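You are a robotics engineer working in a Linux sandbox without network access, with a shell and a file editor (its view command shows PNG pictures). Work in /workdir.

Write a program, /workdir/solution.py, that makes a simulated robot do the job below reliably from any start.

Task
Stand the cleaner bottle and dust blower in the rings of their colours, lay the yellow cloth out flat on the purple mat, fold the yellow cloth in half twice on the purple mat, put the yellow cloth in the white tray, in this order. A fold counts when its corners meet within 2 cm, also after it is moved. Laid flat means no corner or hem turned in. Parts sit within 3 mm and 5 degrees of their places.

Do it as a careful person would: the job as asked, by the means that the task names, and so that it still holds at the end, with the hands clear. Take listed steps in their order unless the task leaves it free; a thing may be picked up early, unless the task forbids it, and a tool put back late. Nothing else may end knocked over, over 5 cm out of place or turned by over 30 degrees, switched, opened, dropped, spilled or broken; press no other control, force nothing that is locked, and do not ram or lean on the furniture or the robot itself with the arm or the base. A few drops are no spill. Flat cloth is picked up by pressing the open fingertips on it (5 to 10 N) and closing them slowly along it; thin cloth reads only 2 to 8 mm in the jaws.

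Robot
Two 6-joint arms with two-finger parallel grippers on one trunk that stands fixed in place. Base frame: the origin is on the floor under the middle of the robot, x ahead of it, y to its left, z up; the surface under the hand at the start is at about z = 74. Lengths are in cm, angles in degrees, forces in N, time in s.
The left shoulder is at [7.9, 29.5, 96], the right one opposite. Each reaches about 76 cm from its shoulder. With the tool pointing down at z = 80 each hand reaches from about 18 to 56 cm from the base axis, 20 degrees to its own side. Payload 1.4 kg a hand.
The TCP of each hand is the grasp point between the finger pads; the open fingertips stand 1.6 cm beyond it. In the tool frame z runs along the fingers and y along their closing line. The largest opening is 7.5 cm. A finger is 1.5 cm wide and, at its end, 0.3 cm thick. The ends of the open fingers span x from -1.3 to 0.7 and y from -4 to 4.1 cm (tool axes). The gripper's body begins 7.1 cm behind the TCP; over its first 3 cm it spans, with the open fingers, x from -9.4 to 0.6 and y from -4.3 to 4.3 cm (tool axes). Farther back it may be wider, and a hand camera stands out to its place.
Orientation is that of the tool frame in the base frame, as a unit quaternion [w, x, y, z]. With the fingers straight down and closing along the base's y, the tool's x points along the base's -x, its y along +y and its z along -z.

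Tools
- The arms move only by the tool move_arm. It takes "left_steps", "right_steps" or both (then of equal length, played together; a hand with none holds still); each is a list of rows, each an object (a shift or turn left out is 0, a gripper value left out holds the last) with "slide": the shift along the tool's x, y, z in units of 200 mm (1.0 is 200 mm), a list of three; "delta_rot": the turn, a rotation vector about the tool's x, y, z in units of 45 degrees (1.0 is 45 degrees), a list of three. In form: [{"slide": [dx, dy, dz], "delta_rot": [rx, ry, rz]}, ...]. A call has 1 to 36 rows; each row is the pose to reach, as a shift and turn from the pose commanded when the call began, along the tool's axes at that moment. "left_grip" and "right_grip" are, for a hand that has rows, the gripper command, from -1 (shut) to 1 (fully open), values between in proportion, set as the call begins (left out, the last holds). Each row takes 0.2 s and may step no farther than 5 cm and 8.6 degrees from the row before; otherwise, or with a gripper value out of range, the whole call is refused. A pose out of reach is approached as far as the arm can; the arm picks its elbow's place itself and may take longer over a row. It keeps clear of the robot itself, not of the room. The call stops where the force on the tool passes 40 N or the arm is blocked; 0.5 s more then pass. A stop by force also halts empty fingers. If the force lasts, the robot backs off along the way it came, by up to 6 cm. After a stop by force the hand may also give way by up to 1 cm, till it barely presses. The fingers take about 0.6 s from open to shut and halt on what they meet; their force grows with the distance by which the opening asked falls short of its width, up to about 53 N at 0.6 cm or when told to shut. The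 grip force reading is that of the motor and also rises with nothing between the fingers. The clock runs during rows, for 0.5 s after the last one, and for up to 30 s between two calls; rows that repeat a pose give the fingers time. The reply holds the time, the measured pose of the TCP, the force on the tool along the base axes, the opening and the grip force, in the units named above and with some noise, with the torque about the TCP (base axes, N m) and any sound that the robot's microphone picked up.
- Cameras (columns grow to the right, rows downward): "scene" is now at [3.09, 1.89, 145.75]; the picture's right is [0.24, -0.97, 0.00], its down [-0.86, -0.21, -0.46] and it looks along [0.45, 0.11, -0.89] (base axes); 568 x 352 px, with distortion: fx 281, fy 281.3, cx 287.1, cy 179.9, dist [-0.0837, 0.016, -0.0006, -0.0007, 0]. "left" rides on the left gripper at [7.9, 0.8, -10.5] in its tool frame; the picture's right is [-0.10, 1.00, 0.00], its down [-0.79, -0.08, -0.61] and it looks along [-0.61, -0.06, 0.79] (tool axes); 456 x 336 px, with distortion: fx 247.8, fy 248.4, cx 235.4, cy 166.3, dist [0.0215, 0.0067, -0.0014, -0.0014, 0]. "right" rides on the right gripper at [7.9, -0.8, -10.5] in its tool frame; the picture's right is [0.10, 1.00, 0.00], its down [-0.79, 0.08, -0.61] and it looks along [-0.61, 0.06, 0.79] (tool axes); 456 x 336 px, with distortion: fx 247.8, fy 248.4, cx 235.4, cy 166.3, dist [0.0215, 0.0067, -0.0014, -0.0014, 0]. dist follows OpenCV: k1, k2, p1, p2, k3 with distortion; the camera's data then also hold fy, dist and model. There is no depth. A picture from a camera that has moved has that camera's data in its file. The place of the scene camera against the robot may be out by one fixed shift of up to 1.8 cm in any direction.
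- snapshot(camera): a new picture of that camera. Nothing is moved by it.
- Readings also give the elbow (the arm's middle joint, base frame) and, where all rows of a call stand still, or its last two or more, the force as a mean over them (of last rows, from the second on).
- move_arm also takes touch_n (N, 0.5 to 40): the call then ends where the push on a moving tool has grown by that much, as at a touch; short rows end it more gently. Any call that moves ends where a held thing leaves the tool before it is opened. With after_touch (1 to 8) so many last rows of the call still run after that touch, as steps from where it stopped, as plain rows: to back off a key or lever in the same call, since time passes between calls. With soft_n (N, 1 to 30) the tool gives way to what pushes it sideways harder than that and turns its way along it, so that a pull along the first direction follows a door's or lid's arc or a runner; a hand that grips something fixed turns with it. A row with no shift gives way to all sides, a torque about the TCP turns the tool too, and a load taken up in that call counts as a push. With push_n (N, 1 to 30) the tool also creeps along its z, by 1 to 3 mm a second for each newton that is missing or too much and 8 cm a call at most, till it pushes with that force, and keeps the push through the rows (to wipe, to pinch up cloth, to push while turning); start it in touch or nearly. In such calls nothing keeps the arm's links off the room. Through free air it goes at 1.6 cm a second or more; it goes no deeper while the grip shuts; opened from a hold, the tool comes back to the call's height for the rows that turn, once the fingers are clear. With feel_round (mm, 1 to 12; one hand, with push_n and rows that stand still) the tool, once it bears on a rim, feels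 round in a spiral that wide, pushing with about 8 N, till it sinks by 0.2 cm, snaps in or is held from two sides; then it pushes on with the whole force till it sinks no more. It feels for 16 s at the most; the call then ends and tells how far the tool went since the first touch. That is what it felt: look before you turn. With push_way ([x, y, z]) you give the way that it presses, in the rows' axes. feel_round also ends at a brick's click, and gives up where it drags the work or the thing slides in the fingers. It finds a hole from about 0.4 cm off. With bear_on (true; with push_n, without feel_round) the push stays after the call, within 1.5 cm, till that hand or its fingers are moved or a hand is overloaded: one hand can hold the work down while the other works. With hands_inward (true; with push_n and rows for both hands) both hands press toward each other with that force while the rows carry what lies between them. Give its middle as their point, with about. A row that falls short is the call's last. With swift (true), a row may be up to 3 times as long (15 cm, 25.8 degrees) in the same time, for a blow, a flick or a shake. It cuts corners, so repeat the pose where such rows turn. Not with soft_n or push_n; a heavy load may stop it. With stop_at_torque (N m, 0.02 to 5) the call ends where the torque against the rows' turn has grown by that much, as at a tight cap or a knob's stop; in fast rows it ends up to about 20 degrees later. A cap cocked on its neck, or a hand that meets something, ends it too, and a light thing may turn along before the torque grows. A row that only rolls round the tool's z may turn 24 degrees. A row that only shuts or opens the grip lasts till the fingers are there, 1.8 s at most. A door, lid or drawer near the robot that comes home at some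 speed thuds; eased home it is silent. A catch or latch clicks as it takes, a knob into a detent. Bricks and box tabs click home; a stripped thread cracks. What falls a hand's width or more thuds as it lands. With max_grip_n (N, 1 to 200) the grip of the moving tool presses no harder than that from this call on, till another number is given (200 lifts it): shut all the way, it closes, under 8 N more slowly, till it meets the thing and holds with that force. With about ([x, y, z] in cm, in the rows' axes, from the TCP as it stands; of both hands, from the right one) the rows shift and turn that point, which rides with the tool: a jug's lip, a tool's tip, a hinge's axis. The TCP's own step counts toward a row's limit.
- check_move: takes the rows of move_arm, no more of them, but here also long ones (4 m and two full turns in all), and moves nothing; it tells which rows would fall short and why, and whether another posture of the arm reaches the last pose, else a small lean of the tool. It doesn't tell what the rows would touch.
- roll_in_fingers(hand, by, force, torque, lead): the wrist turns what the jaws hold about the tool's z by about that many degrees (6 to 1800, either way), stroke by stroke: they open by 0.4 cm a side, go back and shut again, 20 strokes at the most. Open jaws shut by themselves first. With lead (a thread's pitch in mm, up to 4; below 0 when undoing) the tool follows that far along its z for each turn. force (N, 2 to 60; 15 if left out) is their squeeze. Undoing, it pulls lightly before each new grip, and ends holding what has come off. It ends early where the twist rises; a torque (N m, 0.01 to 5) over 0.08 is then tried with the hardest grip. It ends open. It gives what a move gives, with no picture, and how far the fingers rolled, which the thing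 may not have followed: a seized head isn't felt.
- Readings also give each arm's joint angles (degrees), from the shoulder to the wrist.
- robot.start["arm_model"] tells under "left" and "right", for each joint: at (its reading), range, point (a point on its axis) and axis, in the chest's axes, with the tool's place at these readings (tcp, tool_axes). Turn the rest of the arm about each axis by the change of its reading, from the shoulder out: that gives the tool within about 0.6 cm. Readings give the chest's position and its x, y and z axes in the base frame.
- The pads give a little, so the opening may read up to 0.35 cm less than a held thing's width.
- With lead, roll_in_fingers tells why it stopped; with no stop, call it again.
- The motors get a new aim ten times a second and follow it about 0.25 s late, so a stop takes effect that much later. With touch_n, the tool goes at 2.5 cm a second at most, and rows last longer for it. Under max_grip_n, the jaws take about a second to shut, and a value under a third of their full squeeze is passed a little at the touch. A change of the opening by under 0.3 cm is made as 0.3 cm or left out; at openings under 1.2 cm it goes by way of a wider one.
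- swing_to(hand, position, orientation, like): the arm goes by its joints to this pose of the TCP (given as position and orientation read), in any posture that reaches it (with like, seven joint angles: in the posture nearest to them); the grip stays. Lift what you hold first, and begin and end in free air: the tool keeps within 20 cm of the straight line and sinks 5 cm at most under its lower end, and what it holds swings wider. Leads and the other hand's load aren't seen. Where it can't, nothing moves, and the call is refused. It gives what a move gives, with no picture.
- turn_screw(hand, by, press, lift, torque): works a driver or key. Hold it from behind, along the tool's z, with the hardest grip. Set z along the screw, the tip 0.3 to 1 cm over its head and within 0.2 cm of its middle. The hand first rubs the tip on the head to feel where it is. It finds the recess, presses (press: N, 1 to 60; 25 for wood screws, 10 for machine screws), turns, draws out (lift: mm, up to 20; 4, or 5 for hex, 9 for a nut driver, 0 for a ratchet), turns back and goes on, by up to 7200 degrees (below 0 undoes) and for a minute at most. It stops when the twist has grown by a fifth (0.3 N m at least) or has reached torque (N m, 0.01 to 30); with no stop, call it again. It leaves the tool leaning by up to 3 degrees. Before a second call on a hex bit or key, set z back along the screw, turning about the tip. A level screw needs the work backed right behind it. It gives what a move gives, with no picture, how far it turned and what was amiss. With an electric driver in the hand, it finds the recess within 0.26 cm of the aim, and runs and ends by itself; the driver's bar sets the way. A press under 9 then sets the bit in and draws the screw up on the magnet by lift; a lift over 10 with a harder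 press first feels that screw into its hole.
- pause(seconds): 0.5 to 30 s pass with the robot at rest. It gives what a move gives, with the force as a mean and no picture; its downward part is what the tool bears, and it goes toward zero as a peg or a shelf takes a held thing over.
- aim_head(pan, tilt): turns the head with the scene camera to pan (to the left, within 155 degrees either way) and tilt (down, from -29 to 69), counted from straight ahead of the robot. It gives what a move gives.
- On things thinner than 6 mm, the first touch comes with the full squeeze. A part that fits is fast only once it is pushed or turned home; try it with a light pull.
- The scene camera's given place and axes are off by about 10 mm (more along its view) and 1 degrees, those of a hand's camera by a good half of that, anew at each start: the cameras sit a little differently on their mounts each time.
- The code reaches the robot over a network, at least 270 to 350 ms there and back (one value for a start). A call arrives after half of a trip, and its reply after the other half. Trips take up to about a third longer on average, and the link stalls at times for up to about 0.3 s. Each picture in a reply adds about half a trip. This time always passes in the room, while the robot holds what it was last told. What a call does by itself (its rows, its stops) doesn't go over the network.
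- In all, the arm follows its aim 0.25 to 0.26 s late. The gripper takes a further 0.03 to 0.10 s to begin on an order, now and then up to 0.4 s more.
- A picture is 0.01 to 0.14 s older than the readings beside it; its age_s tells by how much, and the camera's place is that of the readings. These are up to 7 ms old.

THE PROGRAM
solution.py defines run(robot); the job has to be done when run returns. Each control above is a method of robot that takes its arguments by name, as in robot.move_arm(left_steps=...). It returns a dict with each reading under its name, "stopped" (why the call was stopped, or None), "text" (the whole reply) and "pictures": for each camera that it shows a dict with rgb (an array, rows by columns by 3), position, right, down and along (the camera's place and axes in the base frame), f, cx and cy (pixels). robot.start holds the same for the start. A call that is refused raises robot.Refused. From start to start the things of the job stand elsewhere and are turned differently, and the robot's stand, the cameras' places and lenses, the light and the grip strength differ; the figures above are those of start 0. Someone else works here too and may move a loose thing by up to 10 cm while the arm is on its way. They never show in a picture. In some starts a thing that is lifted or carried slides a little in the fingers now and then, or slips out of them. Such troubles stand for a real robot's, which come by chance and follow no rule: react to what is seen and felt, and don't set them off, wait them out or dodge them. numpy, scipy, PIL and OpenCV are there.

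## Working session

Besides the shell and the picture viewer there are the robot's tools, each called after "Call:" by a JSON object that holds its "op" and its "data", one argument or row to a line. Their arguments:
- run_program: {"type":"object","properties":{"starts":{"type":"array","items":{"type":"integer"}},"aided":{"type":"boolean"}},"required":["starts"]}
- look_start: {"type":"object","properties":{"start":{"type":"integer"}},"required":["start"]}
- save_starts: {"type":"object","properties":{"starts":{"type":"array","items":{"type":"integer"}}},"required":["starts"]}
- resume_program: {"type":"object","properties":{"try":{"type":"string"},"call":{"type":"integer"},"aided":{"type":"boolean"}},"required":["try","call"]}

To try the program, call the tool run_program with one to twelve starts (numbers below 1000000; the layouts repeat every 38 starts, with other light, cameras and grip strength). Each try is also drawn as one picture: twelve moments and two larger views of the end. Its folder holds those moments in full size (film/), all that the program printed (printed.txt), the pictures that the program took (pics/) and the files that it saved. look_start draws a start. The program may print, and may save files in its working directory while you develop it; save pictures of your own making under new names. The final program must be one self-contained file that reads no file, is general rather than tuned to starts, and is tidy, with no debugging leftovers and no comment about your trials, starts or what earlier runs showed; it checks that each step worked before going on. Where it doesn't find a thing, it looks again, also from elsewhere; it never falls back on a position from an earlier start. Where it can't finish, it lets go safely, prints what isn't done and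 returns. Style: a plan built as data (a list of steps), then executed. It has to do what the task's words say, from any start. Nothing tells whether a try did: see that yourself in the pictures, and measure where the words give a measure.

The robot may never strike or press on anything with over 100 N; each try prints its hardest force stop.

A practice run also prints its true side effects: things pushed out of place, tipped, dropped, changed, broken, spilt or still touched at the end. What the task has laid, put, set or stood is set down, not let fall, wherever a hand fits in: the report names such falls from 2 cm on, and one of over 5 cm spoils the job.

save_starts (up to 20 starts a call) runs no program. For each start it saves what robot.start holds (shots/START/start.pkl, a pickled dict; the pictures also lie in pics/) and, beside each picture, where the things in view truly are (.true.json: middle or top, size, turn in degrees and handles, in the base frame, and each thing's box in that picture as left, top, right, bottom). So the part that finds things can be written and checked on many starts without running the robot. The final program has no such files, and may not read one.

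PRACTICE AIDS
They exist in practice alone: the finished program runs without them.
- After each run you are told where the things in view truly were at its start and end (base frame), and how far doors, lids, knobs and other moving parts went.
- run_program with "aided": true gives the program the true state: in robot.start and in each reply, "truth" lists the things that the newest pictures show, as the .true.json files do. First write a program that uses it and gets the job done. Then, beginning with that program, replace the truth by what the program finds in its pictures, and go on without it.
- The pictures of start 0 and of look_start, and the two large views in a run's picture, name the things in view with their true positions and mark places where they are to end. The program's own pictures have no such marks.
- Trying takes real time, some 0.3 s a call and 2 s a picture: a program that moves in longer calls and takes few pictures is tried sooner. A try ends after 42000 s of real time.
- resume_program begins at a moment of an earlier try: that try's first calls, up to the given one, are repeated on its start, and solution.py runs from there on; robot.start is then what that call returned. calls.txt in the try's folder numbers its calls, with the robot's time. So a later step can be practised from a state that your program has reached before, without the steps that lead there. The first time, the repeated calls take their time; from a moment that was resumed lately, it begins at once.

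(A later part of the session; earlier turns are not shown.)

```bash
cd /workdir && wc -l src/*.py && cat src/85_fold.py src/90_plan.py
```

```text
   244 src/10_geometry.py
   137 src/20_rig.py
   176 src/30_survey.py
   208 src/40_things.py
   161 src/50_sheet.py
   180 src/60_job.py
   305 src/70_stand.py
   482 src/80_cloth.py
   187 src/85_fold.py
    35 src/90_plan.py
  2115 total


HALF = 17.7                 # the width of a folded half
BARE = 0.6                  # how far the lower hem is to stand out, so that a pinch takes both layers
FIRST_WAY = 50              # the first fold is laid askew, so that both arms get at the line of the second
SECOND_WAY = 145            # the way in which the second fold is laid
TAUT = 0.8                  # how far each hand is sent outward along that line
RIDGE = (7, 5.8, 4.8, 3.9, 3, 2.2)  # the openings by which a ridge is raised across the strip
SCOOP = 2.8                 # the opening that takes all layers between the fingers


class Folder(Draper):
    """Folds the flat cloth twice and draws it into the tray."""

    def lying(self, way, depth, width, leeway, what):
        """The edges of the cloth, if it lies on the mat with these measures along a way and across it."""
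        quad = Quad(self.survey_bench(), self.survey.mat_yaw + way)
        inner = quad.corners + 0.4 * leeway * unit(quad.middle - quad.corners)
        if not (quad.measures(depth, width, leeway) and quad.ragged < leeway + 0.3 and self.on_mat(inner)):
            raise Setback(f"the yellow cloth does not lie {what} on the mat")
        return quad

    @staticmethod
    def stations(grip, middle, ahead, end, way, tilt):
        """Fingertips on the way that lifts a fold's line, turns it and lays it down at an end, the hems trailing."""
        (point, axes), rows = grip, []
        point = point + TAUT * unit(point - middle)
        hung = end - 22 * way
        for place, height, turned, tilted in ((middle, 10, 0, 0), ((2 * middle + hung) / 3, 18, 0.3, 0), (hung, 21.5, 1, 0),
                                              (hung, 17.3, 1, 0.3), (end - 14.5 * way, 14.5, 1, 0.7), (end - 8 * way, 9.5, 1, 1),
                                              (end - 3.5 * way, 4.5, 1, 1), (end - way, 2, 1, 1), (end, 1.5, 1, 1)):
            spin = turn(UP * turned * wrap(bearing(way) - bearing(ahead)))
            rows.append((place + spin[:2, :2] @ (point - middle), height, turn(at(left_of(way), 0) * tilt * tilted) @ spin @ axes))
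        return rows

    def fold(self, ahead, end, way, tilt):
        """Lifts the cloth by the line that both hands hold; the half that lay ahead of it comes to lie underneath."""
        middle = np.mean([self.place_of(hand) for hand in HANDS], 0)
        ways = {hand: [self.above(*row) for row in self.stations((self.place_of(hand), self.worker.tips(hand)[1]), middle, ahead, end, way, tilt)]
                for hand in HANDS}
        self.carry({hand: rows[:3] for hand, rows in ways.items()}, step=2, hold=2)
        self.carry({hand: rows[3:] for hand, rows in ways.items()}, step=1.6, hold=1)
        self.rig.grip(HANDS, 3)
        self.worker.sweep({hand: [shifted(rows[-1], at(way * tilt / 10, 2))] for hand, rows in ways.items()}, step=1.5)
        self.rise(HANDS)

    def hem_misses(self, quad, aside):
        """How far the upper half is to go toward the fold, at a distance right and left of its middle."""
        middle = quad.corners[[0, 3]].mean(0)
        self.hover({"right": middle}, {"right": facing(bearing(quad.ahead), 25)}, 5)
        bare = bare_hem(self.survey.look("right"), self.worker.table + 0.2, middle, quad.ahead, (-aside, aside))
        if bare is None:
            bare = np.minimum(2 * (HALF - 0.2 - quad.sides[[0, 2]]), -0.1)
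        return dict(zip(("right", "left"), BARE - bare))

    def match_hems(self):
        """Slides the upper half of the first fold till the lower hem stands out evenly and by very little."""
        aside = SIDE / 2 - 5
        for attempt in range(6):
            quad = self.lying(FIRST_WAY, HALF + 0.5, SIDE + 0.5, 3.5, "folded")
            misses = self.hem_misses(quad, aside)
            slack = 1 + attempt / 6
            if abs(misses["left"] + misses["right"]) < 0.3 * slack and abs(misses["left"] - misses["right"]) < 0.5 * slack:
                return
            points = {hand: quad.corners[1:3].mean(0) - (4 if misses[hand] > -0.2 else 13) * quad.ahead + sign * aside * quad.left
                      for hand, sign in SIGN.items()}
            ends = {hand: self.above(points[hand] + (max(miss, 0) + 2.5) * quad.ahead, 0, facing(bearing(-quad.left), 8))
                    for hand, miss in misses.items()}
            axes = {hand: self.worker.reaching(hand, end)[1] for hand, end in ends.items()}
            self.hover(points, axes, 3.5, opening=0)
            self.press(points, axes, 4, 0.3)
            self.slide({hand: (miss + 0.25 * np.sign(miss)) * quad.ahead for hand, miss in misses.items() if abs(miss) > 0.12})
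            self.rise(HANDS, 5)
        raise Setback("the hems of the yellow cloth do not meet")

    def middle_of(self, hand, place, inward, axes):
        """The middle of a long edge, as seen by the hand that is to pinch it."""
        tips = shifted(self.above(place + 6 * inward * (axes[:2, 0] @ inward > 0), 0, axes), -12.5 * axes[:, 2])
        self.worker.travel(hand, self.worker.reaching(hand, tips), opening=0, hold=1, max_grip_n=200)
        sheet, along = self.sheet(hand), left_of(inward)
        ends = [side * sheet.edge_offset(place + 6.5 * inward - side * HALF * along, side * along, 3, 4.5) for side in (1, -1)]
        return place + np.mean(ends) * along + sheet.edge_offset(place, inward, 2.5, 4.5) * inward

    def fold_once(self):
        """Lifts the cloth by its middle line, lays it down folded and matches its hems."""
        quad = self.lying(0, SIDE, SIDE, 1.6, "flat")
        places = {"left": quad.corners[2:].mean(0), "right": quad.corners[:2].mean(0)}
        axes = {hand: facing(bearing(-sign * quad.left), 8) for hand, sign in SIGN.items()}
        points = {hand: self.middle_of(hand, places[hand], -sign * quad.left, axes[hand]) - INSET * sign * quad.left for hand, sign in SIGN.items()}
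        self.pinch_line(points, axes)
        way = heading(self.survey.mat_yaw + FIRST_WAY)
        middle = self.spot(max(41.5, self.near + 20), min(self.robot_line + 4, self.tray_side - 20))
        self.fold(quad.ahead, middle + (HALF / 2 - 1.2) * way, way, 0)
        self.match_hems()

    def press_heels(self, hand, point, axes, force=FIRM):
        """Presses the lowest corners of the open, leaning fingertips on a point; gives where they have come to rest."""
        heel = 0.7 * np.sign(-axes[2, 0]) * axes[:, 0]
        self.worker.sweep({hand: [self.above(point - heel[:2], 3.5, axes)]}, opening=RIDGE[0], hold=1)
        self.press({hand: point - heel[:2]}, {hand: axes}, force, 0.3)
        return self.fingertips(hand) + heel

    def press_hems(self, place, inward):
        """Presses on the lower hem and closes the fingers a little, till it is seen to rise between them."""
        hand, axes = "right", facing(bearing(inward), 34)
        aim = self.middle_of(hand, place, inward, axes) + 0.2 * inward
        for _ in range(7):
            heel = self.press_heels(hand, aim, axes)
            self.gather([hand], RIDGE[1:2])
            sheet = self.sheet(hand, heel[2] - 0.15 - self.worker.table)
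            miss = 0.2 + np.mean([sheet.edge_offset(heel[:2] + aside * left_of(inward), inward, 3) for aside in (-4.5, 4.5)])
            if sheet.edge_offset(heel[:2] + 3 * inward, inward, 5, 1.5, 0) + 3 > miss + 0.3:
                return
            self.bear_down([hand], FIRM, hold=1, opening=RIDGE[0])
            self.rise([hand], 2)
            aim = aim + min(0.6 * miss, 0.35) * inward
            if abs(miss) < 0.35:
                self.press_heels(hand, aim + 2 * inward, axes, 4)
                self.slide({hand: 0.6 * inward})
                self.rise([hand], 2)
        raise Setback("the fingers do not get the lower hem")

    def press_spine(self, place, inward):
        """Presses on the middle of the first fold."""
        hand, yaw = "left", bearing(inward)
        axes = max(facing(yaw + 180, -20), facing(yaw, 20), key=lambda axes: min(self.arms[hand].slack(self.touching(place, axes, 4)), 4))
        self.press_heels(hand, self.middle_of(hand, place, inward, axes) + 0.4 * inward, axes)

    def take_ridge(self, inwards):
        """Raises a ridge of both layers across the strip, and takes it anew from above, well inside of its ends."""
        self.gather(HANDS, RIDGE[1:])
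        self.worker.sweep({hand: [shifted(self.worker.tips(hand), UP)] for hand in HANDS}, step=0.5)
        self.rig.grip(HANDS, GATHER)
        self.worker.sweep({hand: [shifted(self.worker.tips(hand), at(shift, 0))] for hand, shift in inwards.items()}, step=0.7, exact=True, hold=1)
        for opening in (2.5, 1.2, 0):
            self.rig.grip(HANDS, opening)
        self.held.update(HANDS)
        self.carry({hand: [shifted(self.worker.tips(hand), at(-1.2 * unit(shift), 1))] for hand, shift in inwards.items()}, step=0.6)

    def fold_twice(self):
        """Takes the strip across its middle, at its hems and at its fold, and lays it down by that line."""
        quad = self.lying(FIRST_WAY, HALF, SIDE, 2.2, "folded")
        self.press_spine(quad.corners[1:3].mean(0), -quad.ahead)
        self.press_hems(quad.corners[[0, 3]].mean(0), quad.ahead)
        self.take_ridge({"left": -1.1 * quad.ahead, "right": 1.8 * quad.ahead})
        end = self.spot(41, min(self.robot_line + 6, self.tray_side - 22))
        self.fold(quad.left, end, heading(self.survey.mat_yaw + SECOND_WAY), 30)
        self.lying(SECOND_WAY, HALF, HALF, 2.2, "folded twice")

    def in_compartment(self):
        """Whether the folded cloth lies in the tray's large compartment."""
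        middle, yaw = self.worker.in_tray(CLOTH_SPOT), self.worker.tray[1]
        quad = Quad(Sheet(self.worker.overview(), self.survey, TRAY_FLOOR + 0.4), yaw)
        inside = np.abs((quad.corners - middle[:2]) @ turn([0, 0, yaw])[:2, :2]).max() < COMPARTMENT / 2 + 0.5
        return inside and quad.measures(HALF, HALF, 2.8)

    @staticmethod
    def leading(way, tilt):
        """Tool axes for a hand that leads along a way with one finger above the other."""
        return turn(at(heading(way + 90), 0) * tilt) @ facing(way - 90)

    def scoop(self, quad):
        """Slips the lower finger under the last fold and shuts the jaws on all layers; gives how far in they hold."""
        edge, way, axes = quad.corners[1:3].mean(0) + 1.2 * quad.left, quad.ahead, self.leading(bearing(quad.ahead), 57)
        lower = axes[:, 1] * (SCOOP / 2 + 0.3)
        start = edge + 1.3 * way - lower[:2]
        self.hover({"left": start + way}, {"left": axes}, 5, SCOOP)
        self.press({"left": start}, {"left": axes}, 3, -lower[2])
        self.slide({"left": -3.3 * way}, 3, step=0.2)
        self.rig.grip(["left"], 0)
        self.held.add("left")
        return (edge - self.fingertips("left")[:2]) @ way

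    def draw_into_tray(self):
        """Draws the cloth by its last fold over the tray's rim, so that its layers stay together."""
        worker, quad = self.worker, self.lying(SECOND_WAY, HALF, HALF, 2.2, "folded twice")
        end = HALF / 2 + 0.8 - self.scoop(quad)
        first, last = bearing(quad.ahead), worker.tray[1] + 90
        way = [self.above(self.place_of("left") + 5 * unit(quad.ahead + heading(last)), 3, self.leading(first + wrap(last - first) / 4, 52))]
        way += [(worker.in_tray((CLOTH_SPOT[0], aside), height), self.leading(last + askew, tilt))
                for aside, height, askew, tilt in ((-19, 5, 15, 48), (-12, 5.5, 5, 46), (end - 8, 4.5, 0, 44), (end, 2.4, 0, 36))]
        self.carry({"left": way}, step=1.2, hold=1)
        self.rig.grip(["left"], 2)
        worker.sweep({"left": [shifted(way[-1], at(2.8 * heading(last), 3.4))]}, step=0.8)
        self.rise(["left"])
        if not self.in_compartment():
            raise Setback("the yellow cloth does not lie folded in the tray")


# ---------------------------------------------------------------- the plan

# What is to be done, by whom and how, and how many steps to go back after a setback.
Step = collections.namedtuple("Step", "words hand act arguments back")
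PLAN = [Step("stand the cleaner bottle in the blue ring", Stander, Stander.stand, (BOTTLE,), 0),
        Step("stand the dust blower in the red ring", Stander, Stander.stand, (BLOWER,), 0),
        Step("lay the yellow cloth flat on the mat", Spreader, Spreader.spread, (), 0),
        Step("fold the yellow cloth in half", Folder, Folder.fold_once, (), 1),
        Step("fold the yellow cloth in half again", Folder, Folder.fold_twice, (), 2),
        Step("put the yellow cloth in the tray", Folder, Folder.draw_into_tray, (), 3)]
SETBACKS = 4


def run(robot):
    worker = Worker(robot)
    crafts = {kind: kind(worker) for kind in (Stander, Spreader, Folder)}
    done, setbacks = 0, 0
    try:
        worker.calibrate()
        while done < len(PLAN):
            step = PLAN[done]
            try:
                getattr(crafts[step.hand], step.act.__name__)(*step.arguments)
                done += 1
            except Setback as setback:
                crafts[step.hand].put_down()
                setbacks += 1
                if setbacks > SETBACKS:
                    raise Trouble(setback)
                done -= step.back
    except (Trouble, robot.Refused) as trouble:
        print(f"Stopped: {trouble}. Not done: {'; '.join(step.words for step in PLAN[done:])}.")
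    worker.park()
```

```bash
cd /workdir && cat src/80_cloth.py
```

```text
# ---------------------------------------------------------------- handling the cloth

PINCH = 4.0             # the opening from which the cloth is pinched up
TIP_DEPTH = 3.5         # from a corner to the middle of a pinch that has both fingers on the cloth
GATHER = 4.7            # the opening from which a line across the cloth is pinched up
CLOSING = (3.8, 2.9, 2.0, 1.2, 0.6, 0)      # the openings by which the fingers close on that line
FIRM = 9                # the push that keeps both fingertips from slipping on the cloth
ROUNDS = 14             # how often the cloth is laid down anew at most, till it lies flat
SQUARE = SIDE / 2 * np.array([(-1, -1), (1, -1), (1, 1), (-1, 1)])
NEAR, FAR, LEFT, RIGHT = [3, 0], [2, 1], [2, 3], [0, 1]     # the corners that the left and the right hand take for a hem
BLUNT = 1.3             # how far the outline may stay from a corner of a flat cloth
FLAP = 2.7              # a corner that is turned in by less than this does not fall out by its weight
MARGIN = 8.0            # from a hem to the line by which the cloth is laid down
EMPTY = 0.08            # the opening under which the jaws hold nothing


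class Draper:
    """Pinches up the cloth, carries it over the mat and lets go of it."""

    def __init__(self, worker):
        self.worker = worker
        self.rig, self.survey, self.arms = worker.rig, worker.survey, worker.arms
        self.held = set()

    def survey_bench(self):
        """Looks at the cloth and chooses the line along which it is laid: before the robot, on the mat, clear of the tray."""
        view = self.worker.overview()
        self.worker.locate_tray(view)
        x, y = self.survey.to_mat(np.mean([arm.linkage.base for arm in self.arms.values()], 0))
        tray = self.survey.to_mat(self.worker.tray[0])[1] - TRAY[1] / 2
        middle = min(np.clip(y, -4.5, 2), tray - SIDE / 2 - 2)
        self.origin = np.array([x - 6, middle])
        self.near = -MAT[0] / 2 - self.origin[0]
        self.wall, self.mat_side, self.robot_line, self.tray_side = np.array([-52, -MAT[1] / 2, y, tray]) - middle
        return Sheet(view, self.survey)

    def spot(self, ahead, aside):
        return self.survey.from_mat(self.origin + [ahead, aside])

    def on_bench(self, point):
        return self.survey.to_mat(point) - self.origin

    def on_mat(self, points):
        """Whether points lie on the mat or, where the tray leaves too little of it free, just beside it."""
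        ahead, aside = self.on_bench(points).T
        return ahead.min() > self.near and aside.min() > min(self.mat_side, -SIDE / 2 - 2.4) and aside.max() < self.tray_side - 0.5

    def above(self, point, height, axes):
        """Fingertips at a height over a point."""
        return at(point, self.worker.table + height), axes

    def tips(self, hand, ahead, aside, height, yaw, lean=8, tilt=0):
        """Fingertips over a spot of the bench, tilted its forward way; the yaw counts from there, as far as the wrist turns."""
        spot = self.spot(ahead, aside)
        way = self.arms[hand].bearing_to(spot)
        axes = facing(way + np.clip(wrap(self.survey.mat_yaw + yaw - way), -105, 105), lean)
        return self.above(spot, height, turn(at(heading(self.survey.mat_yaw - 90), 0) * tilt) @ axes)

    def touching(self, point, axes, height):
        """The tool's pose that has the fingertips at a height over a point."""
        return at(point, self.worker.table + height) - TIP * axes[:, 2], axes

    def place_of(self, hand):
        return self.worker.tips(hand)[0][:2]

    def fingertips(self, hand):
        position, axes = self.arms[hand].pose
        return position + TIP * axes[:, 2]

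    def height(self, hand):
        return self.fingertips(hand)[2] - self.worker.table

    def sheet(self, camera="scene", height=0.2):
        return Sheet(self.survey.look(camera), self.survey, height)

    def postures(self, hand, point, ridge, twists=(0, 12, -12, 25, -25)):
        """Ways to pinch at a point, facing along the ridge that is to rise, the best first: merit and the tool's axes."""
        options = []
        for twist in twists:
            for lean in (-20, -8, 0, 8, 16, 24, 31, 38, 44):
                axes = facing(bearing(ridge) + twist, lean)
                margin = self.worker.margin(hand, [self.touching(point, axes, height) for height in (0, 7)])
                options.append((min(margin, 1.5) - 0.03 * abs(wrap(twist, 180)) - 0.01 * abs(lean - 8), axes))
        return sorted(options, key=lambda option: -option[0])

    def pair_postures(self, points, ridges, **wishes):
        """Merit and axes of the best way for both hands to pinch at once."""
        options = [[(merit, axes, self.arms[hand].balls(self.touching(points[hand], axes, 0)))
                    for merit, axes in self.postures(hand, points[hand], ridges[hand], **wishes)[:14]] for hand in HANDS]
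        pairs = [((a[0], b[0], min(room_between(a[2], b[2]) - ARMS_APART - 2, 1.5)), a[1], b[1]) for a in options[0] for b in options[1]]
        merits, *axes = max(pairs, key=lambda pair: 2 * min(pair[0]) + sum(pair[0]))
        return min(merits), dict(zip(HANDS, axes))

    def hover(self, points, axes, height=6.0, opening=PINCH):
        """Brings the fingers over their points, the nearer one first unless the other hand is in its way."""
        goals = {hand: self.touching(point, axes[hand], height) for hand, point in points.items()}
        for hand in sorted(goals, key=lambda hand: (self.worker.margin(hand, [goals[hand]]) < 0, goals[hand][0][0])):
            if not self.worker.travel(hand, goals[hand], opening=opening, hold=1, max_grip_n=200):
                raise Setback("the hands do not get at the yellow cloth")

    def bear_down(self, hands, force, shifts=None, step=0.8, **options):
        """Keeps the fingertips pressed on the table, at rest or while they slide."""
        down = unit(np.mean([self.arms[hand].told[1].T @ -UP for hand in hands], 0))
        self.rig.move({hand: shifted(self.arms[hand].goal, at(shifts[hand], 0) if shifts else 0) for hand in hands},
                      step=step, push_n=force, push_way=down.tolist(), **options)

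    def settle(self, hands, force):
        """Lowers the fingertips till they bear on what is under them."""
        for _ in range(4):
            before = {hand: self.height(hand) for hand in hands}
            self.bear_down(hands, force, hold=3)
            if all(before[hand] - self.height(hand) < 0.3 for hand in hands):
                return

    def press(self, points, axes, force, stack=0.0):
        """Sets the fingertips down on the cloth."""
        for height, step in ((2.4, 2), (0.7, 0.8)):
            self.rig.move({hand: self.touching(points[hand], axes[hand], stack + height) for hand in points}, step=step, exact=True)
        self.settle(points, force)

    def slide(self, shifts, force=4, step=0.8):
        """Slides the pressed fingertips, and the top layer of the cloth with them; friction makes the arms trail their command."""
        goals = {hand: self.fingertips(hand)[:2] + shift for hand, shift in shifts.items()}
        ways, ahead = {hand: unit(shift) for hand, shift in shifts.items()}, {hand: -length(shift) for hand, shift in shifts.items()}
        for share in (1, 0.6, 0.6, 0.6, 0.6, 0.6, 0.6, 0.6):
            rests = {hand: (goal - self.fingertips(hand)[:2]) @ ways[hand] for hand, goal in goals.items()}
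            rests = {hand: max(share * rest, 0.3) for hand, rest in rests.items() if rest > 0.15 and ahead[hand] < 2.5}
            if not rests:
                break
            self.bear_down(rests, force, {hand: rest * ways[hand] for hand, rest in rests.items()}, step, hold=1)
            ahead.update({hand: ahead[hand] + rest for hand, rest in rests.items()})
        self.bear_down(ways, force, {hand: -0.6 * max(ahead[hand], 0) * way for hand, way in ways.items()})

    def gather(self, hands, openings, force=FIRM):
        """Closes the pressed fingertips along the cloth, from one opening to the next."""
        for opening in openings:
            self.bear_down(hands, force, hold=1 if opening else 5, opening=opening)

    def pinch(self, points, axes, openings=(0,), force=7):
        """Presses the open fingertips on the cloth and closes them along it; where that leaves them empty, once more."""
        for push in (force, FIRM):
            self.press(points, axes, push)
            self.gather(points, openings, push)
            self.held.update(points)
            if not self.worker.sweep({hand: [self.above(self.place_of(hand), 1.8, axes[hand])] for hand in points}, step=1):
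                self.rig.grip(points, 0)
            points = {hand: points[hand] for hand in points if self.arms[hand].gap < EMPTY}
            if not points:
                return
            self.held.difference_update(points)
            self.rig.grip(points, PINCH + 1)
        raise Setback("the fingers came up empty")

    def pinch_line(self, points, axes):
        """Pinches up a line across the flat cloth with both hands, slowly, so that one even ridge rises."""
        self.hover(points, axes, 4, GATHER)
        self.pinch(points, axes, CLOSING, FIRM)

    def carry(self, ways, **options):
        if not self.worker.sweep(ways, **options) or any(self.arms[hand].gap < EMPTY for hand in self.held):
            raise Setback("the yellow cloth did not come along")

    def rise(self, hands, height=8.0):
        self.held.difference_update(hands)
        self.worker.sweep({hand: [shifted(self.worker.tips(hand), up * UP) for up in (1.5, height)] for hand in hands})

    def lower(self, hands, height):
        self.worker.sweep({hand: [self.above(self.place_of(hand), height, self.worker.tips(hand)[1])] for hand in hands},
                          step=0.6, exact=True)

    def release(self, *hands):
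        """Lets go just over the table, so that no fold is pressed into the cloth."""
        self.lower(hands, 1.2)
        self.rig.grip(hands, PINCH)
        self.rise(hands)

    def put_down(self):
        """Lays down whatever the hands still hold, and gets them clear of it."""
        holding = [hand for hand in HANDS if hand in self.held and self.arms[hand].gap >= EMPTY]
        for hand in HANDS:
            if hand not in holding and not self.worker.is_parked(hand):
                self.rig.grip([hand], PINCH)
                self.rise([hand], max(2, 10 - self.height(hand)))
                self.worker.park(hand)
        if holding:
            middle = self.on_bench(np.mean([self.place_of(hand) for hand in holding], 0))
            shift = self.spot(*np.clip(middle, (32, self.wall + 28), (52, self.tray_side - 18))) - self.spot(*middle)
            self.worker.sweep({hand: [self.above(self.place_of(hand) + shift, height, self.worker.tips(hand)[1])
                                      for height in (max(self.height(hand), 7), 2)] for hand in holding})
            self.release(*holding)
        self.held.clear()


class Spreader(Draper):
    """Lays the cloth out flat. A fold that is pressed stays in it, so corners are left to hang and to trail."""

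    def middle(self):
        return self.on_bench((self.place_of("left") + self.place_of("right")) / 2)

    def apart(self):
        return length(self.place_of("left") - self.place_of("right"))

    def carry_pair(self, stations, yaws, **options):
        """Carries the cloth between both hands; a station gives ahead, aside, height, their distance and their tilt."""
        self.carry({hand: [self.tips(hand, ahead, aside + SIGN[hand] * span / 2, height, yaw, tilt=tilt)
                           for ahead, aside, height, span, tilt in stations] for hand, yaw in zip(HANDS, yaws)}, **options)

    def take(self, hand, point, axes):
        self.hover({hand: point}, {hand: axes})
        self.pinch({hand: point}, {hand: axes})

    def take_heap(self, hand, sheet, attempt):
        """Pinches the heap well inside its outline, if the hand gets there."""
        for point in sheet.inner_points()[attempt % 3::3]:
            merit, axes = self.postures(hand, point, heading(self.arms[hand].bearing_to(point) - 20))[0]
            if merit > 0.5:
                self.take(hand, point, axes)
                return True
        return False

    def take_tip(self, tip, inward):
        """Pinches a tip of the outline with the right hand, facing out of the cloth, after a look from close by."""
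        merit, axes = self.postures("right", tip + TIP_DEPTH * inward, -inward, (0, 12, -12, 25, -25, 40, -40))[0]
        if merit < -0.5:
            raise Setback("no hand gets at the yellow cloth")
        self.hover({"right": tip + TIP_DEPTH * inward}, {"right": axes}, 5)
        self.pinch({"right": self.sheet("right").tip_near(tip, -inward) + TIP_DEPTH * inward}, {"right": axes})

    def fetch(self):
        """Lifts the cloth with the left hand and lays it where the right one gets at it."""
        here = self.on_bench(self.place_of("left"))
        self.carry({"left": [self.tips("left", *here, 20, -20), self.tips("left", 34, min(here[1], 12), 46, -30),
                             self.tips("left", 34, 6, 30, -30), self.tips("left", 36, -10, 3, -40)]})
        self.release("left")

    def trail(self):
        """Lets the cloth hang from the right hand and trails it over the bench; a corner ends farthest from the hand."""
        start = np.array([38.0, min(self.tray_side - 11, 17)])
        yaw = -math.degrees(math.asin(min((start[1] - self.wall - 14) / 52, 1)))
        start[0] -= 14 * heading(yaw)[0]
        here = self.on_bench(self.place_of("right"))
        self.carry({"right": [shifted(self.worker.tips("right"), 9 * UP), self.tips("right", *(here + start) / 2, 36, 0, 25),
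                              self.tips("right", *start, 51, yaw, 35)]}, step=2.8, hold=4)
        self.carry({"right": [self.tips("right", *(start + far * heading(yaw)), height, yaw, lean)
                              for far, height, lean in ((7, 45, 35), (41, 8, 15), (52, 2.5, 8))]})

    def change_ends(self, sheet):
        """Lets go of the trailed cloth and pinches its farthest tip instead."""
        tip, inward, _ = sheet.corner(length(sheet.points - self.place_of("right")).argmax())
        self.release("right")
        self.take_tip(tip, inward)

    def take_shoulder(self, failed):
        """Trails the cloth till it is as long as its diagonal, so that a corner is held, and pinches it with the left hand too."""
        for _ in range(5):
            self.trail()
            sheet = self.sheet()
            if length(sheet.points - self.place_of("right")).max() > DIAGONAL - 9:
                taken = self.take_second(self.shoulders(sheet), failed)
                if taken:
                    return failed + taken
            self.change_ends(sheet)
            failed = []
        raise Setback("no corner of the yellow cloth is to be found")

    def shoulders(self, sheet):
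        """Places for the left hand where the trailed cloth is widest, about a hem's length from the right one, with their merit."""
        held, found = self.place_of("right"), []
        distances = length(sheet.points - held)
        for side in (1, -1):
            way = side * left_of(unit(sheet.points[distances.argmax()] - held))
            shoulder = sheet.points[np.where((distances > 25) & (distances < SIDE), sheet.points @ way, -np.inf).argmax()]
            found.append((min((shoulder - held) @ way, 10), shoulder - 2.4 * way + 1.5 * unit(held - shoulder)))
        return found

    def next_corners(self, sheet):
        """Places for the left hand at a corner that lies at the near end of a hem from the right one, with their merit."""
        held, found = self.place_of("right"), []
        for index in sheet.tips():
            tip, _, angle = sheet.corner(index)
            if 27 < length(tip - held) < SIDE + 1 and angle < 120 and self.on_bench(tip)[0] < self.on_bench(held)[0] - 18:
                found.append((-self.on_bench(tip)[1] / 5, sheet.side_grip(index, held, -1, 5.5)[0]))
        return found

    def take_second(self, places, failed=()):
        """Pinches the best of some places with the left hand, facing the right one, but none where that has failed; gives the place."""
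        options = [(worth, point, *self.postures("left", point, self.place_of("right") - point)[0]) for worth, point in places
                   if all(length(point - known) > 5 for known in failed)]
        options = [(worth + 3 * merit, point, axes) for worth, point, merit, axes in options if merit > -0.5]
        if options:
            _, point, axes = max(options, key=lambda option: option[0])
            self.take("left", point, axes)
            return [point]
        return []

    def lay_roughly(self):
        """Hangs the cloth up between both hands and lays it down away from the robot; the left hand lets go."""
        span, yaws = self.apart() + 0.5, (-80, -60)
        near, aside = max(self.near + 2, 25), min(self.tray_side - 12 - span / 2, 0)
        pivot, shares = self.place_of("right"), np.array([0.33, 0.67, 1])
        ways = self.survey.mat_yaw + 110 + (1 - shares) * wrap(bearing(self.place_of("left") - pivot) - self.survey.mat_yaw - 110)
        self.carry({hand: [self.above(pivot + reach * heading(way), 12 * share, self.worker.tips(hand)[1]) for way, share in zip(ways, shares)]
                    for hand, reach in zip(HANDS, (span - 1, 0))})
        self.carry_pair([(near + 3, aside, 39, span - 0.5, 0), (near, aside, 37, span, 0)], yaws, hold=4)
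        self.carry_pair([(near + 1, aside, 33, span, 0), (near + 27, aside, 7, span, 15), (61, aside, 2, span - 0.3, 20)], yaws)
        self.release("left")
        self.worker.park("left")

    def open_out(self, sheet, attempt):
        """Gets a corner of the heap into the right hand and lays the cloth down by that and a second place, till a hem lies clean."""
        if not self.take_heap("right", sheet, attempt):
            if not self.take_heap("left", sheet, attempt):
                raise Setback("no hand gets at the yellow cloth")
            return self.fetch()
        places, failed = [], []
        for _ in range(5):
            if not self.take_second(places):
                failed = self.take_shoulder(failed)
            self.lay_roughly()
            sheet = self.sheet()
            if any(flaw < 1.5 and way < 0 for flaw, way, _ in self.hems_of(sheet)):
                break
            places = self.next_corners(sheet)
        self.release("right")

    def hems_of(self, sheet):
        """Stretches of the outline that may be the near or the far hem, the cleanest first: flaw, the way out across it, its ends."""
        tips, found = sheet.tips(), []
        for ends in itertools.permutations(tips, 2):
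            chord = np.diff(self.on_bench(sheet.points[list(ends)]), axis=0)[0]
            if 26 < length(chord) < SIDE + 2 and abs(unit(chord)[1]) > 0.7 and sheet.bulge(*ends) < 6:
                angles = sum(max(abs(sheet.corner(index)[2] - 95) - 15, 0) for index in ends)
                found.append((max(SIDE - 2 - length(chord), 0) + max(sheet.bulge(*ends) - 1.6, 0) + angles / 10, np.sign(chord[1]), ends))
        return sorted(found)

    def lay(self, way, margin, flip):
        """Hangs the cloth up by a line near a hem and lays it down that way, away from the robot or toward it.

        The hands go back as the margin lands, so that its hem trails too; this leaves a pleat behind it."""
        span, leaf, drag, yaws = min(self.apart() + 2, SIDE - 2.5), SIDE - margin, margin + 3, (-90, 90)
        free = max(self.near + 19.5, 44.8) - way * SIDE / 2
        end, tilt = free + way * (leaf - 0.55 * drag), 33 * way
        back = end - 0.58 * margin * way
        lifted = [(*(self.middle() - [6 * way * (-1) ** flip, 0]), 12, self.apart(), 0)]
        self.carry_pair(lifted + [(free + 4.5 * way, 0, leaf + 3, span, 0), (free - 4.5 * way, 0, leaf + 2, span, 0)], yaws, hold=3)
        self.carry_pair([(free - 3.5 * way, 0, leaf - 1.5, span, 0), (free + way * (leaf - drag - 2.5), 0, drag + 1, span, tilt),
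                         (end, 0, drag, span, tilt)], yaws, step=1.8)
        self.carry_pair([(end, 0, margin - 0.5, span, tilt), (back, 0, margin - 4.5, span, tilt), (back, 0, 2.2, span, tilt)], yaws, step=1.2)
        self.rig.grip(HANDS, 3)
        self.worker.sweep({hand: [shifted(self.worker.tips(hand), at(-2 * way * heading(self.survey.mat_yaw), 2.5))] for hand in HANDS})
        self.rise(HANDS)

    def lay_by_hem(self, sheet, lays):
        """Lays the cloth down anew by the cleanest hem that the hands get at, and draws that hem to its place.

        A small flap that could not be stroked out lies underneath, so then the cloth is turned over."""
        options = []
        for flaw, way, ends in self.hems_of(sheet)[:4]:
            grips = [sheet.side_grip(index, sheet.points[far], side, MARGIN) for index, far, side in zip(ends, ends[::-1], (-1, 1))]
            points = {hand: point for hand, (point, _) in zip(HANDS, grips[::-int(way)])}
            merit, axes = self.pair_postures(points, {hand: points[other(hand)] - points[hand] for hand in HANDS}, twists=(0, 12, -12))
            if merit > 0 and flaw < 6:
                options.append((flaw + 0.2 * way + 0.5 * lays.count(way), way, np.mean([margin for _, margin in grips]), points, axes))
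        if not options:
            return False
        _, way, margin, points, axes = min(options, key=lambda option: option[0])
        flip = bool(lays) and sheet.share > 0.9 and BLUNT < Quad(sheet, self.survey.mat_yaw).blunt.max() < FLAP
        way *= (-1) ** flip
        lays.append(way)
        self.pinch_line(points, axes)
        self.lay(way, margin, flip)
        self.stretch(Quad(self.survey_bench(), self.survey.mat_yaw), FAR if way > 0 else NEAR)
        return True

    def square_for(self, tips, pair):
        """The corners of the flat cloth in a good place, as near as can be to most of these tips; a near or far pair hardly counts."""
        model, trust = SQUARE @ [1, 1j], np.array([0.01 if k in pair and pair in (NEAR, FAR) else 1 for k in range(4)])
        tips, weights = self.on_bench(tips) @ [1, 1j], trust
        for _ in range(12):
            middle, centre = np.average([tips, model], 1, weights)
            spin = np.exp(1j * np.clip(np.angle(weights @ ((tips - middle) * np.conj(model - centre))), -0.13, 0.13))
            square = middle + (model - centre) * spin
            weights = trust / np.maximum(np.abs(square - tips), 0.4)
        square = np.c_[square.real, square.imag]
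        square += np.minimum([66, min(self.tray_side - 1.5, SIDE / 2 + 4)] - square.max(0), 0)
        square += np.maximum([max(self.near + 1.2, 24), max(self.mat_side + 1, -SIDE / 2 - 4)] - square.min(0), 0)
        return np.array([self.spot(*corner) for corner in square])

    def stretch(self, quad, pair):
        """Presses on two corners and draws them taut and then to where they belong, which pulls the pleats out."""
        square = self.square_for(quad.tips, pair)
        outward = unit(square - square.mean(0))[pair]
        beyond = np.maximum(((quad.tips - quad.corners)[pair] * outward).sum(1, keepdims=True), 0)
        points, shifts = quad.tips[pair] - (1.85 + np.minimum(beyond, 0.8)) * outward, (square - quad.tips)[pair] + 0.5 * outward
        ends = dict(zip(HANDS, points + shifts))
        merit, axes = self.pair_postures(ends, {hand: end - self.arms[hand].linkage.base for hand, end in ends.items()},
                                         twists=(0, 25, -25, 50, -50))
        if merit < 0:
            return False
        self.hover(dict(zip(HANDS, points)), axes, 5, 0)
        self.press(dict(zip(HANDS, points)), axes, 4, 0.3)
        along = unit(points[0] - points[1])
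        taut = np.outer(shifts @ along, along)
        for part in (taut, shifts - taut):
            self.slide(dict(zip(HANDS, part)))
        self.rise(HANDS, 6)
        return True

    def smooth(self, quad, k):
        """Pins the cloth with one fingertip and strokes a corner out with the other by opening the hand."""
        hand, corner, out = HANDS[k < 2], quad.corners[k], -unit(quad.hems(k).sum(0))
        merit, axes = self.postures(hand, corner - 3 * out, left_of(out), (0, 15, -15, 30, -30, 180, 165, -165, 150, -150))[0]
        if merit < 0:
            return False
        way = unit(axes[:2, 1]) * np.sign(axes[:2, 1] @ out)
        axes = turn(at(left_of(way), 0) * -2) @ axes
        start = corner - 6.8 * way - 0.7 * np.clip(-8 * axes[2, 0], -1, 1) * axes[:2, 0]
        self.hover({hand: start}, {hand: axes}, 4, 0)
        self.press({hand: start}, {hand: axes}, 5)
        for opening in (2.5, 5, JAWS):
            self.bear_down([hand], 5, {hand: start + opening / 2 * way - self.fingertips(hand)[:2]}, 0.7, hold=1, opening=opening)
        self.rise([hand], 5)
        return True

    def remedies(self, quad, lays):
        """What may be done about the flaws of a cloth that lies open, each with how much it promises."""
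        short = SIDE - length(np.roll(quad.tips, -1, 0) - quad.tips)
        if short.max() > 15 or quad.blunt.max() > 4:
            return []
        found = [(2 * blunt, self.smooth, k) for k, blunt in enumerate(quad.blunt) if BLUNT < blunt and (blunt < FLAP or lays > 2)]
        for pair in (NEAR, FAR, LEFT, RIGHT):
            square = self.square_for(quad.tips, pair)
            needs = (square - quad.tips)[pair]
            gain = (needs * unit(square - square.mean(0))[pair]).sum() + 0.5 * length(needs).sum()
            gain += SIDE - length(np.subtract(*quad.tips[pair]))
            if gain > 2 and quad.blunt[pair].max() < FLAP and (pair in (NEAR, FAR) or min(short[0], short[2]) < 5):
                found.append((gain - 2, self.stretch, pair))
        return found

    def mend(self, sheet, lays, tried):
        """Tries the best remedy; one that has been tried is tried again only if the cloth has since come to lie more open."""
        quad = Quad(sheet, self.survey.mat_yaw)
        for _, act, place in sorted(self.remedies(quad, lays), key=lambda remedy: -remedy[0]):
            if sheet.share > tried.get((act, str(place)), 0) + 0.04:
                tried[act, str(place)] = sheet.share
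                if act(quad, place):
                    return True
        return False

    def is_flat(self, sheet):
        """Whether the cloth lies flat on the mat, where it can be folded."""
        quad = Quad(sheet, self.survey.mat_yaw)
        ahead, aside = self.on_bench(quad.middle)
        return (quad.measures(SIDE, SIDE, 1.1) and quad.ragged < 1.0 and quad.blunt.max() < BLUNT and self.on_mat(quad.corners) and
                40 < ahead < 51 and abs(aside) < 4.5 and abs(wrap(bearing(quad.ahead) - self.survey.mat_yaw)) < 12)

    def within_reach(self):
        """Whether each hand gets at its side of the place where the cloth is to lie."""
        return all(length(self.spot(45, sign * SIDE / 2) - self.arms[hand].linkage.base) < 55 for hand, sign in SIGN.items())

    def spread(self):
        """Opens the heap, lays it down by a hem and mends what is left, till the cloth lies flat."""
        heaps, lays, tried = 0, [], {}
        for _ in range(ROUNDS):
            try:
                sheet = self.survey_bench()
                if not self.within_reach():
                    raise Trouble("the mat is out of one hand's reach")
                if self.is_flat(sheet):
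                    return
                if lays and sheet.share > 0.6 and self.mend(sheet, len(lays), tried):
                    continue
                tried = {}
                if not (sheet.share > 0.6 and self.lay_by_hem(sheet, lays)):
                    heaps, lays = heaps + 1, []
                    self.open_out(sheet, heaps - 1)
            except Setback:
                self.put_down()
        if not self.is_flat(self.survey_bench()):
            raise Trouble("the yellow cloth does not lie flat")
```

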